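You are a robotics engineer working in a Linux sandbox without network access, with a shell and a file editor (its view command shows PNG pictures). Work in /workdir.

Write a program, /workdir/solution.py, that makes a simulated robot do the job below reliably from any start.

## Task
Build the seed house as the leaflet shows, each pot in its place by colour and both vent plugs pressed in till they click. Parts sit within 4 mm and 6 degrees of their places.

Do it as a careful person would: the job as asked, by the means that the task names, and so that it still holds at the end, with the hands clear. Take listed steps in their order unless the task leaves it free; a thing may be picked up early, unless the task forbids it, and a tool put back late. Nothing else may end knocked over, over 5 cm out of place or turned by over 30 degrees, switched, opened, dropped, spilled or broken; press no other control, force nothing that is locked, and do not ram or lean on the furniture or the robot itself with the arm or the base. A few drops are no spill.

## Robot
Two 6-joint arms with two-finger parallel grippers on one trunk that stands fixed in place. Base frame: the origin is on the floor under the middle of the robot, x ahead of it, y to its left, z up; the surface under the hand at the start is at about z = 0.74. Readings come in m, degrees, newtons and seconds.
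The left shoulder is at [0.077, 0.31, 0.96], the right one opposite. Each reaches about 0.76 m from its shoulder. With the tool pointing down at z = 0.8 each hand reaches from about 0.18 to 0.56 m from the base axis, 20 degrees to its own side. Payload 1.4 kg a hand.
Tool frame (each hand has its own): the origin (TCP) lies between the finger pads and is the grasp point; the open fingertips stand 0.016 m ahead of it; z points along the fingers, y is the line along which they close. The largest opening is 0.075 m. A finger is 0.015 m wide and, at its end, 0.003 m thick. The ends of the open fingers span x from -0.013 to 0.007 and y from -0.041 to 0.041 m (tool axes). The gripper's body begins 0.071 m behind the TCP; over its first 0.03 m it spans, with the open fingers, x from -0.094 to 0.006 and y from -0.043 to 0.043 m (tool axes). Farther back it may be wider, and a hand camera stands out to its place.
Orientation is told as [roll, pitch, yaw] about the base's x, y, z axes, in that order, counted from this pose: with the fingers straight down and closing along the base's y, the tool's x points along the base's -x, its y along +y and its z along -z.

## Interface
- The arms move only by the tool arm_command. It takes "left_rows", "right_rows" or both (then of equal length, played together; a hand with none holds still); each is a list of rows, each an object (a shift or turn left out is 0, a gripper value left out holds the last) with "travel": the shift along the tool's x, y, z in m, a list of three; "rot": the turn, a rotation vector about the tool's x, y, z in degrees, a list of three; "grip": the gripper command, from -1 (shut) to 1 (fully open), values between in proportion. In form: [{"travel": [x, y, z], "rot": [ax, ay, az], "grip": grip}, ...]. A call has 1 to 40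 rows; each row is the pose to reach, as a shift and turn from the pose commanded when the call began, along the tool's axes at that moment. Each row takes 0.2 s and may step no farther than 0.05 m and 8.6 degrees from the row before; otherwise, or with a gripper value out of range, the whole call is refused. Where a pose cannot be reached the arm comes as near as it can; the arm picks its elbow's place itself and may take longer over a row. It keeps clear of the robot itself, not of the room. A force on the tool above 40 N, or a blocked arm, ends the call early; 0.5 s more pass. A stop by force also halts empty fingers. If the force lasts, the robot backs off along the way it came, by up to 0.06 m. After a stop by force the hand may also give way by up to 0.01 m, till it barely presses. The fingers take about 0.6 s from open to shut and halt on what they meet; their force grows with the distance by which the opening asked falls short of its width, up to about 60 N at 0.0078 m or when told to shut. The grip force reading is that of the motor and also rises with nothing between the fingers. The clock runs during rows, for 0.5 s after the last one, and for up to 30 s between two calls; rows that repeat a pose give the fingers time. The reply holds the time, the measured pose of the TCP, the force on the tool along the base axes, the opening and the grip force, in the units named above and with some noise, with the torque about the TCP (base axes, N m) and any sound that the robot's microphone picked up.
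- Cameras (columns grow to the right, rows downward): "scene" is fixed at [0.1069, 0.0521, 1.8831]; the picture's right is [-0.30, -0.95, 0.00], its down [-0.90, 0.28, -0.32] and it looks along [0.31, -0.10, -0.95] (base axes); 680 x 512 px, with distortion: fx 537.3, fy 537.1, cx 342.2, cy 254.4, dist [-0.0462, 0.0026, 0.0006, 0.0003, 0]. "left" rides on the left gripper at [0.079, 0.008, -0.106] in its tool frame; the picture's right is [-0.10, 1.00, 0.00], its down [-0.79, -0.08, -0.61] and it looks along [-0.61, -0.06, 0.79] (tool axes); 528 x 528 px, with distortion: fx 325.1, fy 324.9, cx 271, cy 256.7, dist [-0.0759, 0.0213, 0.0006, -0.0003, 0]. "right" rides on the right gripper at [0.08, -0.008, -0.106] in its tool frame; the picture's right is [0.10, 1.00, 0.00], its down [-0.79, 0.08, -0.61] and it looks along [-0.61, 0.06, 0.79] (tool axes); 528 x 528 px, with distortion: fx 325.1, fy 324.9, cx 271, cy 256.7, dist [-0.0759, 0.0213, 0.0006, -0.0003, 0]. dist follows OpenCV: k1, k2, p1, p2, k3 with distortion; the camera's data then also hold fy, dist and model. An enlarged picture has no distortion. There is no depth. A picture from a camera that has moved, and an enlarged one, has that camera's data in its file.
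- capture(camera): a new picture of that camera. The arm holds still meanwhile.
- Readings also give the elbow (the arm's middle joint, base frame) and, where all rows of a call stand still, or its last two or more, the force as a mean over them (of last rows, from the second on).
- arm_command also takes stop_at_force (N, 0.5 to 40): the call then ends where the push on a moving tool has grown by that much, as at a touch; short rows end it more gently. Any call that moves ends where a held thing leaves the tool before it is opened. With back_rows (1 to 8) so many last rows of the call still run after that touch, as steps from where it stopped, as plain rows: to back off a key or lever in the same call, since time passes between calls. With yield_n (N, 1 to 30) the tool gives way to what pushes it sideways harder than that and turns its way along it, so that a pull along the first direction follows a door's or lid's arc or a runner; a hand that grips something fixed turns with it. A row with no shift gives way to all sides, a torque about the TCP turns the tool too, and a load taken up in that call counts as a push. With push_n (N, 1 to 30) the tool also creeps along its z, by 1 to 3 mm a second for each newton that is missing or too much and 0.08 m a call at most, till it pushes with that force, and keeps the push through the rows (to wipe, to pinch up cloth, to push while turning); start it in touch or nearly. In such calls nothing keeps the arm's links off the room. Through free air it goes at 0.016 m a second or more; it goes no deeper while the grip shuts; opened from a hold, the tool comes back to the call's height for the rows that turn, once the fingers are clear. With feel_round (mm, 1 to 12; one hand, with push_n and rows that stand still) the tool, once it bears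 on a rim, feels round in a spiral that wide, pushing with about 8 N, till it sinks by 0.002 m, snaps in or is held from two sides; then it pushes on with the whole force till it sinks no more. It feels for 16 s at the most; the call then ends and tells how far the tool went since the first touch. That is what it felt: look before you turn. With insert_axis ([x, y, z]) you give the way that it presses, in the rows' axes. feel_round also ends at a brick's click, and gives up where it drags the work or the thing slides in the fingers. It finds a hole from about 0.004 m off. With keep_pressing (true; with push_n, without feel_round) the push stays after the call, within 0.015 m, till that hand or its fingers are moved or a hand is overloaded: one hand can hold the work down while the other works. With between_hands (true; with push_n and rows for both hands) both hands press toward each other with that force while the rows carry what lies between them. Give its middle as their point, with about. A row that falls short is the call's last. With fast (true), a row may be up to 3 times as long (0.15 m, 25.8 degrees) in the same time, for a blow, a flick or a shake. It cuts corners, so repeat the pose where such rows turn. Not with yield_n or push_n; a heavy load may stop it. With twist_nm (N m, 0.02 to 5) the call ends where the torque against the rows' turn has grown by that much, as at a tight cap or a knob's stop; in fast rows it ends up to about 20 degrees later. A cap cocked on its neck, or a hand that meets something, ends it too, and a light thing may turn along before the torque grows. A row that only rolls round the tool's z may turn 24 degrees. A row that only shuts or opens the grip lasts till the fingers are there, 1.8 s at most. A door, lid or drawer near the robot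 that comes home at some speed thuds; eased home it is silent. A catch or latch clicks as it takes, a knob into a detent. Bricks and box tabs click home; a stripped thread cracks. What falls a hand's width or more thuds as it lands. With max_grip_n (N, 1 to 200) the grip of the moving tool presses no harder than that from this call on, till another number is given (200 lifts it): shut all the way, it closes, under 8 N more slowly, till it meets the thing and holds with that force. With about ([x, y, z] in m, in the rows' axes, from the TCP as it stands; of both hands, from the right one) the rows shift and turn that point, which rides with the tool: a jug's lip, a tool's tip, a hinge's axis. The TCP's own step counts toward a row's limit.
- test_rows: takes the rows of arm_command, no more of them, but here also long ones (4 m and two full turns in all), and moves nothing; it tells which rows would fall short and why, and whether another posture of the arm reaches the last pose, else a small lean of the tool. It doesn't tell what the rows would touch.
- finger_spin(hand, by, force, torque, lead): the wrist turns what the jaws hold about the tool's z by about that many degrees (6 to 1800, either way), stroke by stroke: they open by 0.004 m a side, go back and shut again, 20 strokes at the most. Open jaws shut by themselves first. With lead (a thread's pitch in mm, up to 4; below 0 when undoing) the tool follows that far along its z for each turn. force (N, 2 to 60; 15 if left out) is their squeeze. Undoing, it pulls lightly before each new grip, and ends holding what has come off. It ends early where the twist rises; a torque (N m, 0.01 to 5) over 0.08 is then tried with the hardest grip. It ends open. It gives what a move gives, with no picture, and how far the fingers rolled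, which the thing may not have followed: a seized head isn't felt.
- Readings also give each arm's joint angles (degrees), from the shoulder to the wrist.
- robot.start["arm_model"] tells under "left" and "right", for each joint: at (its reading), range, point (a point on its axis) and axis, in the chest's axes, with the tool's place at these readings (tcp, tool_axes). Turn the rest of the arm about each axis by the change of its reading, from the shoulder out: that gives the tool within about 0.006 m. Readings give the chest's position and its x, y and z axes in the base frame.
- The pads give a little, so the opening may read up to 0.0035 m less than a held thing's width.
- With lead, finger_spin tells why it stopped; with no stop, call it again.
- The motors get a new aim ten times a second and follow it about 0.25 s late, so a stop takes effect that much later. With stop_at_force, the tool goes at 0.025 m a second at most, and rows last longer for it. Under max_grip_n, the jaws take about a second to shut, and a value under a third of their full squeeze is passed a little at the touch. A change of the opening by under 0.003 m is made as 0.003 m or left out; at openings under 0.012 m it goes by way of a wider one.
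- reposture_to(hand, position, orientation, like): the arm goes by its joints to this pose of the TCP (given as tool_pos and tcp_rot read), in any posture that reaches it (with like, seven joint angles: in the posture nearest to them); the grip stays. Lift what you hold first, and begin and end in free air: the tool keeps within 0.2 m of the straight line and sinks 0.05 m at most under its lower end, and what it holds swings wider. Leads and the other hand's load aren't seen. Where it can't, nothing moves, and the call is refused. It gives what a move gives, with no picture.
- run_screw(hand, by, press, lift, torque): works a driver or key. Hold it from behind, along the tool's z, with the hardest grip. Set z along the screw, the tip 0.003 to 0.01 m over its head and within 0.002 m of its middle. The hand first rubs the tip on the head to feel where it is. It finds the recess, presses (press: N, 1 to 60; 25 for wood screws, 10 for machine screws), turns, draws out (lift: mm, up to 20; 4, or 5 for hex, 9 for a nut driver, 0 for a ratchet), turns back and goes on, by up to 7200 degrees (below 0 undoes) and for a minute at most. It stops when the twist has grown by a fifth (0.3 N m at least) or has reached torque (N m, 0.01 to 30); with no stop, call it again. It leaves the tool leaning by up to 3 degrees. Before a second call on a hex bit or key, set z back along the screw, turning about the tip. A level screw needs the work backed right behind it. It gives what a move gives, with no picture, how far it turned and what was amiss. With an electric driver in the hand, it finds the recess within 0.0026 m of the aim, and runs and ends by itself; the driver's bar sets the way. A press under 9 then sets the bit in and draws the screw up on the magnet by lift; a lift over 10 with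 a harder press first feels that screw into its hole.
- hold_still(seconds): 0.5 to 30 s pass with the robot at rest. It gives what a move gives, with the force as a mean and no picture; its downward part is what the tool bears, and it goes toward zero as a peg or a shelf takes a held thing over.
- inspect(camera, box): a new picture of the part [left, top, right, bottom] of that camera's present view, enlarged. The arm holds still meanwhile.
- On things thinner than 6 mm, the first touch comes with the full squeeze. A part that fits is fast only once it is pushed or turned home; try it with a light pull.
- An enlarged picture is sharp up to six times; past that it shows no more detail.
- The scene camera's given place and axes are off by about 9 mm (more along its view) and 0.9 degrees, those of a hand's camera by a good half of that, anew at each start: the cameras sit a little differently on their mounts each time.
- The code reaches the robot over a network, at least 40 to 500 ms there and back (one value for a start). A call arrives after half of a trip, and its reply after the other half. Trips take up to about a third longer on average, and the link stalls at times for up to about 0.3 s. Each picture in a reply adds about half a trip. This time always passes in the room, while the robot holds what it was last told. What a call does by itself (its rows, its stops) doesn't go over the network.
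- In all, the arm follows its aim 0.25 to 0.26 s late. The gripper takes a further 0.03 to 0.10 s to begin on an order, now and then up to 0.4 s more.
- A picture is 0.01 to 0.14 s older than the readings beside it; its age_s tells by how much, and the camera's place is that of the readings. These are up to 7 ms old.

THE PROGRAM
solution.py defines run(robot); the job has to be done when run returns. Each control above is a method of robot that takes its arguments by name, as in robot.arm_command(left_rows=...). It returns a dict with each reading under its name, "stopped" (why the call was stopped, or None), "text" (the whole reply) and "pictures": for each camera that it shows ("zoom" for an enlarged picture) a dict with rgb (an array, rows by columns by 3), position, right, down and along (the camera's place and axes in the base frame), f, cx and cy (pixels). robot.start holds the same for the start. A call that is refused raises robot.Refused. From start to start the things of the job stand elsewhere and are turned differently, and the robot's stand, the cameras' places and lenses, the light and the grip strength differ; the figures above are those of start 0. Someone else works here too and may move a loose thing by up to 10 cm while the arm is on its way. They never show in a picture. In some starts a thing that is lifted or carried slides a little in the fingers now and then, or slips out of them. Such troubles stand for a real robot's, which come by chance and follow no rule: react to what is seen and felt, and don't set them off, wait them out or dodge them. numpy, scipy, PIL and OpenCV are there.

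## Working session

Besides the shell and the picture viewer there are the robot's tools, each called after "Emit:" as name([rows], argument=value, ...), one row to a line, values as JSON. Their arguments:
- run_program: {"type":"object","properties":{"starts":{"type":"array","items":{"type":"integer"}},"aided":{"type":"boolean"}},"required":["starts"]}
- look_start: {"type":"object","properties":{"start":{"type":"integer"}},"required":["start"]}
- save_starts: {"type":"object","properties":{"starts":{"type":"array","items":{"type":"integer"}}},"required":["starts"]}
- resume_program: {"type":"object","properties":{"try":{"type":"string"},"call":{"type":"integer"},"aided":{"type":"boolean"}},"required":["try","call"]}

Start 0 reads:
time_s: 0.0
left_tool_pos: [0.2759, 0.4466, 0.9632]
left_tcp_rot: [0.0, 0.4, 0.1]
left_force: [-0.2, -0.7, 0.3]
left_wrist_torque: [0.0, -0.01, 0.0]
left_grip_width: 0.0749
left_grip_force: 0.1
left_joint angles: [-29.3, 6.2, 0.0, 102.0, 72.3, 90.2, -29.2]
left_elbow: [0.1019, 0.3241, 1.2219]
right_tool_pos: [0.2518, -0.478, 0.9894]
right_tcp_rot: [0.1, -0.1, -0.1]
right_force: [-0.3, -0.1, 0.0]
right_wrist_torque: [0.03, -0.01, 0.03]
right_grip_width: 0.0749
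right_grip_force: 0.1
right_joint angles: [-37.2, 5.1, 0.0, 97.1, 77.8, 89.8, -37.0]
right_elbow: [0.0949, -0.3261, 1.2232]
chest position: [0.0001, 0.0, 0.9601]
chest axes: [[1.0, 0.0, 0.0], [0.0, 1.0, 0.0], [0.0, 0.0, 1.0]]
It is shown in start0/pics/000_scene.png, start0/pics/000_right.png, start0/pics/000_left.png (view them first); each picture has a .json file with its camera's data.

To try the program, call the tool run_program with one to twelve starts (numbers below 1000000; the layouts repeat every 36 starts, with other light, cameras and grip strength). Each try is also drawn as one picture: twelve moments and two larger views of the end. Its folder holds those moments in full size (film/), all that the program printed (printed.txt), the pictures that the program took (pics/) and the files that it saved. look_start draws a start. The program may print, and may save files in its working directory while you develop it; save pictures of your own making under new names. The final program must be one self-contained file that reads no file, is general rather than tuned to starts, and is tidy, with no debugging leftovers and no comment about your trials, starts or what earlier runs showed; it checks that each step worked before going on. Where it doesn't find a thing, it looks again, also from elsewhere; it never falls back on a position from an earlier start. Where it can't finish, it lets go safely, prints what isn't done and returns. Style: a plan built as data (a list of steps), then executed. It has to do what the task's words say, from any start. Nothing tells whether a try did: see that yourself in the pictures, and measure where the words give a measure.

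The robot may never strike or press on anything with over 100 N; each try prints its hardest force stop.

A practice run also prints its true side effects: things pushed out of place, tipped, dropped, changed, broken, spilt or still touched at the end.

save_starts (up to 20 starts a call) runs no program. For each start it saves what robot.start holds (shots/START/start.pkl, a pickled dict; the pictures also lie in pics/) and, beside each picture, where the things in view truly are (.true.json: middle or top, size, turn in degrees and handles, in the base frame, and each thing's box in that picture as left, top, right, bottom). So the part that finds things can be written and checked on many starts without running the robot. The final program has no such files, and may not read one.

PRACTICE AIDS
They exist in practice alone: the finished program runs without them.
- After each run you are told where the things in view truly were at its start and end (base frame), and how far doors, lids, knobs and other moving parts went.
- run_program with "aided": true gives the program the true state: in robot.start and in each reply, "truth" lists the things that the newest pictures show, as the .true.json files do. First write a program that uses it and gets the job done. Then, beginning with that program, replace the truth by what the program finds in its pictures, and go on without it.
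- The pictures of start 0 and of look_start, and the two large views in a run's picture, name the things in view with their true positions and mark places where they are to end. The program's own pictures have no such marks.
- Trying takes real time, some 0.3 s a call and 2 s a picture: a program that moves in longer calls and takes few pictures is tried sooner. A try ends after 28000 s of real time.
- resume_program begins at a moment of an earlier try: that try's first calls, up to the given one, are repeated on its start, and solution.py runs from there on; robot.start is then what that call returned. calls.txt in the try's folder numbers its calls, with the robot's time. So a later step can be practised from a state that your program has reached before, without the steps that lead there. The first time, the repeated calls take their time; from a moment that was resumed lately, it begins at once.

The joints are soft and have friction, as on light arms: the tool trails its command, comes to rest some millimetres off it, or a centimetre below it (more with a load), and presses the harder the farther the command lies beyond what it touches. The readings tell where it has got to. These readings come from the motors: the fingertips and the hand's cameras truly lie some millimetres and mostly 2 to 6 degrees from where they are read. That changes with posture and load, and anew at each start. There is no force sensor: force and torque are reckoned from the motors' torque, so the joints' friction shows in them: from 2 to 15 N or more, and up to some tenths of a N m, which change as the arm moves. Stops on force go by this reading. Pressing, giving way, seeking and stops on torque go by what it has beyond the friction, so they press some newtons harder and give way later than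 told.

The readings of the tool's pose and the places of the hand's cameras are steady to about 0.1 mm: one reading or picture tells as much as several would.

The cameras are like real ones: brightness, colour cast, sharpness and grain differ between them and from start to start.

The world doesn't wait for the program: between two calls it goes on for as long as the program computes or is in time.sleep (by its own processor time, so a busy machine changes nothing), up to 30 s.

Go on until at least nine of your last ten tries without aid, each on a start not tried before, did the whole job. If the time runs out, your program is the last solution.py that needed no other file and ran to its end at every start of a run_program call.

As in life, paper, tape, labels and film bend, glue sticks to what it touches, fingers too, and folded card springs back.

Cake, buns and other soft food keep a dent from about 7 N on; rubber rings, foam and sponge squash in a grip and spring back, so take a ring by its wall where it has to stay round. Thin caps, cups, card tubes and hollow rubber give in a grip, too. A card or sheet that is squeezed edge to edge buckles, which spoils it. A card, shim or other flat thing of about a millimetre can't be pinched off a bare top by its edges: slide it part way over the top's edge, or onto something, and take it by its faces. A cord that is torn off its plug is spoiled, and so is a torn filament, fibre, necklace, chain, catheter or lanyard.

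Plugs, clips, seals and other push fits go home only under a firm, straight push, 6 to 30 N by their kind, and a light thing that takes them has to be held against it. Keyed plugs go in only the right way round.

```bash
cd /workdir; ls -laR . | head -50; nproc; python3 -c "import cv2, numpy, scipy; print(cv2.__version__, numpy.__version__, scipy.__version__)"; for f in start0/pics/*.json; do echo $f; cat $f; echo; done
```

```text
.:
total 16
drwxr-xr-x  4 agent agent 4096 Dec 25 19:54 .
drwxr-xr-x 22 root  root  4096 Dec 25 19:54 ..
drwxr-xr-x  2 agent agent 4096 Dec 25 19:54 pics
drwxr-xr-x  3 agent agent 4096 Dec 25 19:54 start0

./pics:
total 8
drwxr-xr-x 2 agent agent 4096 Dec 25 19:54 .
drwxr-xr-x 4 agent agent 4096 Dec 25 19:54 ..

./start0:
total 12
drwxr-xr-x 3 agent agent 4096 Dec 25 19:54 .
drwxr-xr-x 4 agent agent 4096 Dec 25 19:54 ..
drwxr-xr-x 2 agent agent 4096 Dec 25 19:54 pics

./start0/pics:
total 1396
drwxr-xr-x 2 agent agent   4096 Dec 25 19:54 .
drwxr-xr-x 3 agent agent   4096 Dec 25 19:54 ..
-rw-r--r-- 1 agent agent    275 Jan  1  1970 000_left.json
-rw-r--r-- 1 agent agent 433271 Jan  1  1970 000_left.png
-rw-r--r-- 1 agent agent    278 Jan  1  1970 000_right.json
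-rw-r--r-- 1 agent agent 423630 Jan  1  1970 000_right.png
-rw-r--r-- 1 agent agent    276 Jan  1  1970 000_scene.json
-rw-r--r-- 1 agent agent 548499 Jan  1  1970 000_scene.png
2
4.12.0 2.3.5 1.16.1
start0/pics/000_left.json
{"position": [0.1975, 0.4545, 1.07], "right": [0.0941, 0.9955, -0.0005], "down": [0.792, -0.0744, 0.6059], "along": [0.6033, -0.0574, -0.7955], "f": 325.1, "cx": 271.0, "cy": 256.7, "fy": 324.9, "dist": [-0.0759, 0.0213, 0.0006, -0.0003, 0], "model": "radial", "age_s": 0.05}
start0/pics/000_right.json
{"position": [0.1722, -0.4859, 1.0962], "right": [-0.0967, 0.9954, 0.0032], "down": [0.7862, 0.0744, 0.6135], "along": [0.6103, 0.0619, -0.7897], "f": 325.1, "cx": 271.0, "cy": 256.7, "fy": 324.9, "dist": [-0.0759, 0.0213, 0.0006, -0.0003, 0], "model": "radial", "age_s": 0.032}
start0/pics/000_scene.json
{"position": [0.1069, 0.0521, 1.8831], "right": [-0.3012, -0.9536, 0.0], "down": [-0.9024, 0.285, -0.3231], "along": [0.3081, -0.0973, -0.9464], "f": 537.3, "cx": 342.2, "cy": 254.4, "fy": 537.1, "dist": [-0.0462, 0.0026, 0.0006, 0.0003, 0], "model": "radial", "age_s": 0.038}
```

View /workdir/start0/pics/000_scene.png

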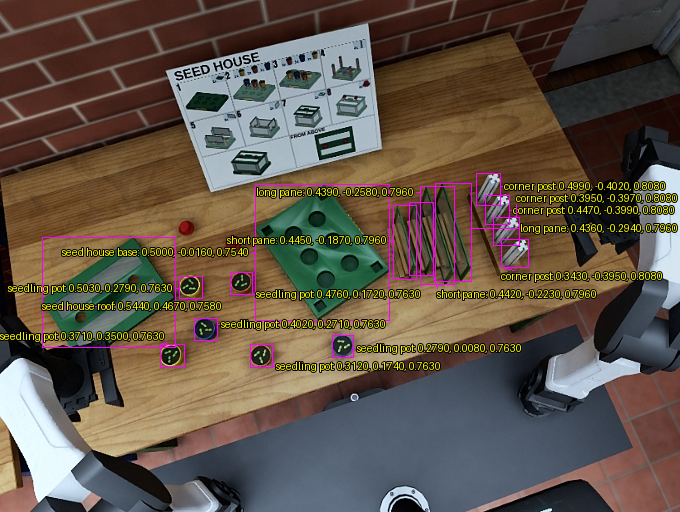

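View /workdir/start0/pics/000_right.png

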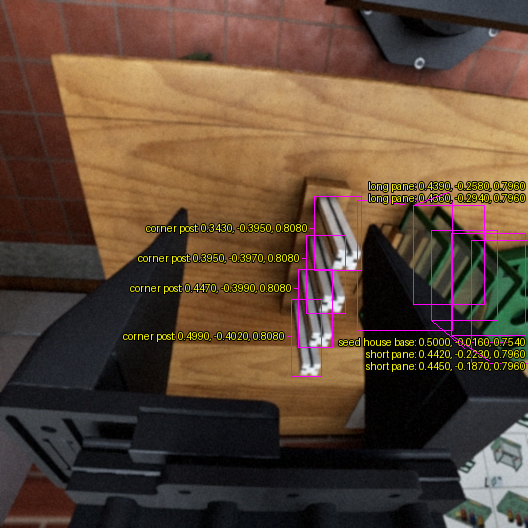

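View /workdir/start0/pics/000_left.png

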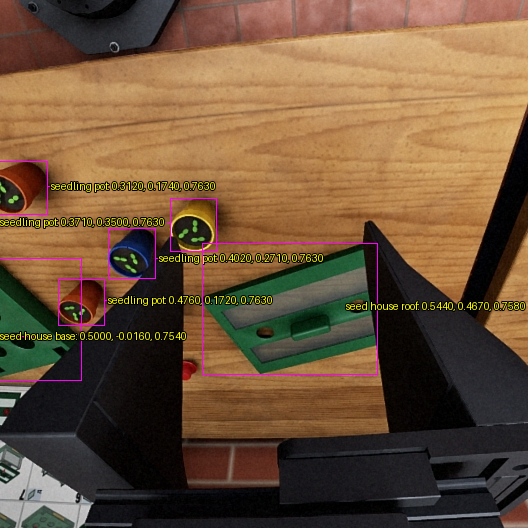

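Emit:
save_starts(starts=[0,1,2,3,4,5,6,7,8,9,10,11,12,13,14,15,16,17])

```text
shots/0: start.pkl, pics/000_scene.true.json, pics/000_right.true.json, pics/000_left.true.json
shots/1: start.pkl, pics/000_scene.true.json, pics/000_right.true.json, pics/000_left.true.json
shots/2: start.pkl, pics/000_scene.true.json, pics/000_right.true.json, pics/000_left.true.json
shots/3: start.pkl, pics/000_scene.true.json, pics/000_right.true.json, pics/000_left.true.json
shots/4: start.pkl, pics/000_scene.true.json, pics/000_right.true.json, pics/000_left.true.json
shots/5: start.pkl, pics/000_scene.true.json, pics/000_right.true.json, pics/000_left.true.json
shots/6: start.pkl, pics/000_scene.true.json, pics/000_right.true.json, pics/000_left.true.json
shots/7: start.pkl, pics/000_scene.true.json, pics/000_right.true.json, pics/000_left.true.json
shots/8: start.pkl, pics/000_scene.true.json, pics/000_right.true.json, pics/000_left.true.json
shots/9: start.pkl, pics/000_scene.true.json, pics/000_right.true.json, pics/000_left.true.json
shots/10: start.pkl, pics/000_scene.true.json, pics/000_right.true.json, pics/000_left.true.json
shots/11: start.pkl, pics/000_scene.true.json, pics/000_right.true.json, pics/000_left.true.json
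shots/12: start.pkl, pics/000_scene.true.json, pics/000_right.true.json, pics/000_left.true.json
shots/13: start.pkl, pics/000_scene.true.json, pics/000_right.true.json, pics/000_left.true.json
shots/14: start.pkl, pics/000_scene.true.json, pics/000_right.true.json, pics/000_left.true.json
shots/15: start.pkl, pics/000_scene.true.json, pics/000_right.true.json, pics/000_left.true.json
shots/16: start.pkl, pics/000_scene.true.json, pics/000_right.true.json, pics/000_left.true.json
shots/17: start.pkl, pics/000_scene.true.json, pics/000_right.true.json, pics/000_left.true.json
```

Emit:
look_start(start=1)

```text
time_s: 0.0
left_tool_pos: [0.345, 0.1849, 0.9646]
left_tcp_rot: [-0.5, 0.7, -0.2]
left_force: [1.0, 1.3, -0.9]
left_wrist_torque: [-0.02, 0.01, -0.02]
left_grip_width: 0.0749
left_grip_force: 0.0
left_joint angles: [19.0, 17.3, 0.0, 88.2, 75.0, 89.3, 18.7]
left_elbow: [0.153, 0.268, 1.2119]
right_tool_pos: [0.2608, -0.4633, 0.9828]
right_tcp_rot: [-0.1, 0.4, -0.2]
right_force: [-0.8, -0.2, 0.2]
right_wrist_torque: [0.01, -0.01, 0.0]
right_grip_width: 0.0749
right_grip_force: 0.1
right_joint angles: [-33.6, 5.1, 0.0, 98.7, 76.5, 90.3, -33.3]
right_elbow: [0.096, -0.3241, 1.2229]
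chest position: [-0.0, -0.0001, 0.9601]
chest axes: [[1.0, 0.0, 0.0], [0.0, 1.0, 0.0], [0.0, 0.0, 1.0]]
pictures: runs/002_start1/pics/000_scene.png, runs/002_start1/pics/000_right.png, runs/002_start1/pics/000_left.png
```

```bash
cd /workdir; ls shots/0 shots/0/pics; cat shots/0/pics/000_scene.true.json; echo; python3 -c "
import pickle
d=pickle.load(open('shots/0/start.pkl','rb'))
for k,v in d.items():
    if k=='pictures':
        for c,p in v.items(): print(c,{a:(b if a!='rgb' else b.shape) for a,b in p.items()})
    else: print(k,':',v)
"
```

```text
shots/0:
pics
start.pkl

shots/0/pics:
000_left.json
000_left.png
000_left.true.json
000_right.json
000_right.png
000_right.true.json
000_scene.json
000_scene.png
000_scene.true.json
{"time_s": 0.0, "things": [{"name": "seed house base", "centre": [0.5, -0.016, 0.754], "size": [0.25, 0.192, 0.028], "yaw": 17.0, "tilt": 0, "foot_top_z": [0.74, 0.768], "box": [255, 184, 389, 320]}, {"name": "seedling pot", "centre": [0.279, 0.008, 0.763], "size": [0.044, 0.044, 0.046], "yaw": 113.0, "tilt": 0, "foot_top_z": [0.74, 0.786], "box": [332, 335, 353, 357]}, {"name": "seedling pot", "centre": [0.476, 0.172, 0.763], "size": [0.044, 0.044, 0.046], "yaw": -38.0, "tilt": 0, "foot_top_z": [0.74, 0.786], "box": [230, 272, 252, 294]}, {"name": "seedling pot", "centre": [0.371, 0.35, 0.763], "size": [0.044, 0.044, 0.046], "yaw": 139.0, "tilt": 0, "foot_top_z": [0.74, 0.786], "box": [160, 344, 184, 367]}, {"name": "seedling pot", "centre": [0.503, 0.279, 0.763], "size": [0.044, 0.044, 0.046], "yaw": 78.0, "tilt": 0, "foot_top_z": [0.74, 0.786], "box": [179, 276, 202, 298]}, {"name": "seedling pot", "centre": [0.402, 0.271, 0.763], "size": [0.044, 0.044, 0.046], "yaw": -133.0, "tilt": 0, "foot_top_z": [0.74, 0.786], "box": [194, 318, 217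, 340]}, {"name": "seedling pot", "centre": [0.312, 0.174, 0.763], "size": [0.044, 0.044, 0.046], "yaw": 158.0, "tilt": 0, "foot_top_z": [0.74, 0.786], "box": [250, 344, 272, 367]}, {"name": "corner post", "centre": [0.447, -0.399, 0.808], "size": [0.02, 0.02, 0.125], "yaw": -92.0, "tilt": 0, "foot_top_z": [0.746, 0.871], "box": [485, 195, 509, 224]}, {"name": "corner post", "centre": [0.499, -0.402, 0.808], "size": [0.02, 0.02, 0.125], "yaw": -92.0, "tilt": 0, "foot_top_z": [0.746, 0.871], "box": [476, 173, 500, 205]}, {"name": "corner post", "centre": [0.395, -0.397, 0.808], "size": [0.02, 0.02, 0.125], "yaw": -92.0, "tilt": 0, "foot_top_z": [0.746, 0.871], "box": [493, 217, 519, 245]}, {"name": "corner post", "centre": [0.343, -0.395, 0.808], "size": [0.02, 0.02, 0.125], "yaw": -92.0, "tilt": 0, "foot_top_z": [0.746, 0.871], "box": [501, 239, 528, 267]}, {"name": "long pane", "centre": [0.436, -0.294, 0.796], "size": [0.198, 0.003, 0.1], "yaw": -5.0, "tilt": 0, "foot_top_z": [0.746, 0.846], "box": [435, 183, 471, 281]}, {"name": "long pane", "centre": [0.439, -0.258, 0.796], "size": [0.198, 0.003, 0.1], "yaw": -5.0, "tilt": 0, "foot_top_z": [0.746, 0.846], "box": [420, 186, 454, 284]}, {"name": "short pane", "centre": [0.442, -0.223, 0.796], "size": [0.138, 0.003, 0.1], "yaw": -5.0, "tilt": 0, "foot_top_z": [0.746, 0.846], "box": [409, 202, 433, 275]}, {"name": "short pane", "centre": [0.445, -0.187, 0.796], "size": [0.138, 0.003, 0.1], "yaw": -5.0, "tilt": 0, "foot_top_z": [0.746, 0.846], "box": [393, 205, 416, 279]}, {"name": "seed house roof", "centre": [0.544, 0.467, 0.758], "size": [0.238, 0.178, 0.036], "yaw": -71.0, "tilt": 0, "foot_top_z": [0.74, 0.776], "box": [42, 237, 175, 347]}]}
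stopped : None
text : time_s: 0.0
left_tool_pos: [0.2759, 0.4466, 0.9632]
left_tcp_rot: [0.0, 0.4, 0.1]
left_force: [-0.2, -0.7, 0.3]
left_wrist_torque: [0.0, -0.01, 0.0]
left_grip_width: 0.0749
left_grip_force: 0.1
left_joint angles: [-29.3, 6.2, 0.0, 102.0, 72.3, 90.2, -29.2]
left_elbow: [0.1019, 0.3241, 1.2219]
right_tool_pos: [0.2518, -0.478, 0.9894]
right_tcp_rot: [0.1, -0.1, -0.1]
right_force: [-0.3, -0.1, 0.0]
right_wrist_torque: [0.03, -0.01, 0.03]
right_grip_width: 0.0749
right_grip_force: 0.1
right_joint angles: [-37.2, 5.1, 0.0, 97.1, 77.8, 89.8, -37.0]
right_elbow: [0.0949, -0.3261, 1.2232]
chest position: [0.0001, 0.0, 0.9601]
chest axes: [[1.0, 0.0, 0.0], [0.0, 1.0, 0.0], [0.0, 0.0, 1.0]]
time_s : 0.0
left_tool_pos : [0.2759, 0.4466, 0.9632]
left_tcp_rot : [0.0, 0.4, 0.1]
left_force : [-0.2, -0.7, 0.3]
left_wrist_torque : [0.0, -0.01, 0.0]
left_grip_width : 0.0749
left_grip_force : 0.1
left_joint angles : [-29.3, 6.2, 0.0, 102.0, 72.3, 90.2, -29.2]
left_elbow : [0.1019, 0.3241, 1.2219]
right_tool_pos : [0.2518, -0.478, 0.9894]
right_tcp_rot : [0.1, -0.1, -0.1]
right_force : [-0.3, -0.1, 0.0]
right_wrist_torque : [0.03, -0.01, 0.03]
right_grip_width : 0.0749
right_grip_force : 0.1
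right_joint angles : [-37.2, 5.1, 0.0, 97.1, 77.8, 89.8, -37.0]
right_elbow : [0.0949, -0.3261, 1.2232]
chest position : [0.0001, 0.0, 0.9601]
chest axes : [[1.0, 0.0, 0.0], [0.0, 1.0, 0.0], [0.0, 0.0, 1.0]]
scene {'position': array([0.1069, 0.0521, 1.8831]), 'right': array([-0.3012, -0.9536,  0.    ]), 'down': array([-0.9024,  0.285 , -0.3231]), 'along': array([ 0.3081, -0.0973, -0.9464]), 'f': 537.3, 'cx': 342.2, 'cy': 254.4, 'fy': 537.1, 'dist': array([-0.0462,  0.0026,  0.0006,  0.0003,  0.    ]), 'model': 'radial', 'age_s': 0.038, 'rgb': (512, 680, 3)}
right {'position': array([ 0.1722, -0.4859,  1.0962]), 'right': array([-0.0967,  0.9954,  0.0032]), 'down': array([0.7862, 0.0744, 0.6135]), 'along': array([ 0.6103,  0.0619, -0.7897]), 'f': 325.1, 'cx': 271.0, 'cy': 256.7, 'fy': 324.9, 'dist': array([-0.0759,  0.0213,  0.0006, -0.0003,  0.    ]), 'model': 'radial', 'age_s': 0.032, 'rgb': (528, 528, 3)}
left {'position': array([0.1975, 0.4545, 1.07  ]), 'right': array([ 9.410e-02,  9.955e-01, -5.000e-04]), 'down': array([ 0.792 , -0.0744,  0.6059]), 'along': array([ 0.6033, -0.0574, -0.7955]), 'f': 325.1, 'cx': 271.0, 'cy': 256.7, 'fy': 324.9, 'dist': array([-0.0759,  0.0213,  0.0006, -0.0003,  0.    ]), 'model': 'radial', 'age_s': 0.05, 'rgb': (528, 528, 3)}
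arm_model : {'left': {'at': [-29.34, 6.17, 0.0, 101.96, 72.27, 90.17, -29.23], 'range': [[-148.0, 173.0], [-88.0, 118.0], [0.0, 0.0], [2.0, 175.0], [-88.0, 88.0], [2.0, 178.0], [-118.0, 118.0]], 'point': [[0.06, 0.3, -0.0409], [0.0774, 0.3098, 0.0], [0.0774, 0.3098, 0.0], [0.1022, 0.3237, 0.2625], [0.3214, 0.4469, 0.2433], [0.3554, 0.466, 0.169], [0.3207, 0.4466, 0.134]], 'axis': [[0.0, 0.0, -1.0], [-0.4899, 0.8718, 0.0], [0.0, 0.0, 0.0], [-0.4899, 0.8718, 0.0], [-0.4899, 0.8718, 0.0], [0.8717, 0.4899, -0.0069], [0.0075, 0.0007, 1.0]], 'slides': [False, False, False, False, False, False, False], 'tcp': [0.2757, 0.4465, 0.0033], 'tool_axes': [[-1.0, -0.0019, 0.0075], [-0.0019, 1.0, -0.0007], [-0.0075, -0.0007, -1.0]]}, 'right': {'at': [-37.17, 5.06, 0.0, 97.15, 77.8, 89.83, -37.04], 'range': [[-148.0, 173.0], [-88.0, 118.0], [0.0, 0.0], [2.0, 175.0], [-88.0, 88.0], [2.0, 178.0], [-118.0, 118.0]], 'point': [[0.06, -0.3, -0.0409], [0.076, -0.3121, 0.0], [0.076, -0.3121, 0.0], [0.0945, -0.3261, 0.263], [0.2954, -0.4785, 0.2698], [0.3269, -0.5024, 0.1958], [0.2955, -0.4784, 0.1605]], 'axis': [[0.0, 0.0, 1.0], [0.6042, 0.7968, 0.0], [0.0, 0.0, 0.0], [0.6042, 0.7968, 0.0], [0.6042, 0.7968, 0.0], [-0.7968, 0.6042, 0.0001], [0.0017, 0.0024, -1.0]], 'slides': [False, False, False, False, False, False, False], 'tcp': [0.2517, -0.478, 0.0294], 'tool_axes': [[-1.0, 0.0023, -0.0017], [0.0023, 1.0, 0.0024], [0.0017, 0.0024, -1.0]]}}
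```

View /workdir/runs/002_start1/pics/000_scene.png

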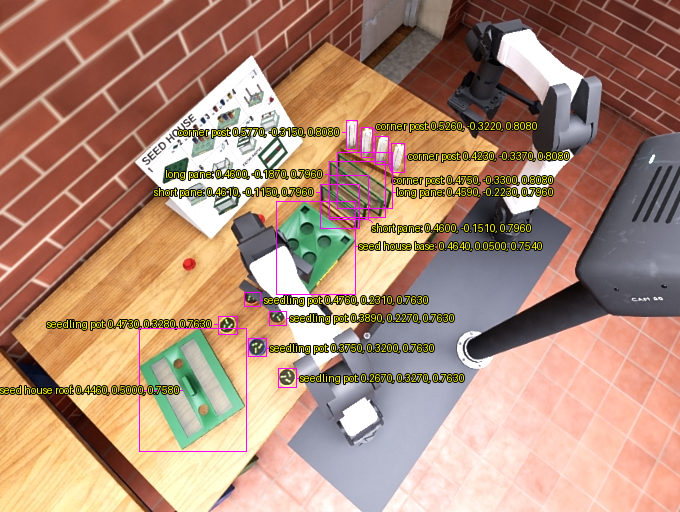

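Emit:
save_starts(starts=[18,19,20,21,22,23,24,25,26,27,28,29,30,31,32,33,34,35])

```text
shots/18: start.pkl, pics/000_scene.true.json, pics/000_right.true.json, pics/000_left.true.json
shots/19: start.pkl, pics/000_scene.true.json, pics/000_right.true.json, pics/000_left.true.json
shots/20: start.pkl, pics/000_scene.true.json, pics/000_right.true.json, pics/000_left.true.json
shots/21: start.pkl, pics/000_scene.true.json, pics/000_right.true.json, pics/000_left.true.json
shots/22: start.pkl, pics/000_scene.true.json, pics/000_right.true.json, pics/000_left.true.json
shots/23: start.pkl, pics/000_scene.true.json, pics/000_right.true.json, pics/000_left.true.json
shots/24: start.pkl, pics/000_scene.true.json, pics/000_right.true.json, pics/000_left.true.json
shots/25: start.pkl, pics/000_scene.true.json, pics/000_right.true.json, pics/000_left.true.json
shots/26: start.pkl, pics/000_scene.true.json, pics/000_right.true.json, pics/000_left.true.json
shots/27: start.pkl, pics/000_scene.true.json, pics/000_right.true.json, pics/000_left.true.json
shots/28: start.pkl, pics/000_scene.true.json, pics/000_right.true.json, pics/000_left.true.json
shots/29: start.pkl, pics/000_scene.true.json, pics/000_right.true.json, pics/000_left.true.json
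shots/30: start.pkl, pics/000_scene.true.json, pics/000_right.true.json, pics/000_left.true.json
shots/31: start.pkl, pics/000_scene.true.json, pics/000_right.true.json, pics/000_left.true.json
shots/32: start.pkl, pics/000_scene.true.json, pics/000_right.true.json, pics/000_left.true.json
shots/33: start.pkl, pics/000_scene.true.json, pics/000_right.true.json, pics/000_left.true.json
shots/34: start.pkl, pics/000_scene.true.json, pics/000_right.true.json, pics/000_left.true.json
shots/35: start.pkl, pics/000_scene.true.json, pics/000_right.true.json, pics/000_left.true.json
```

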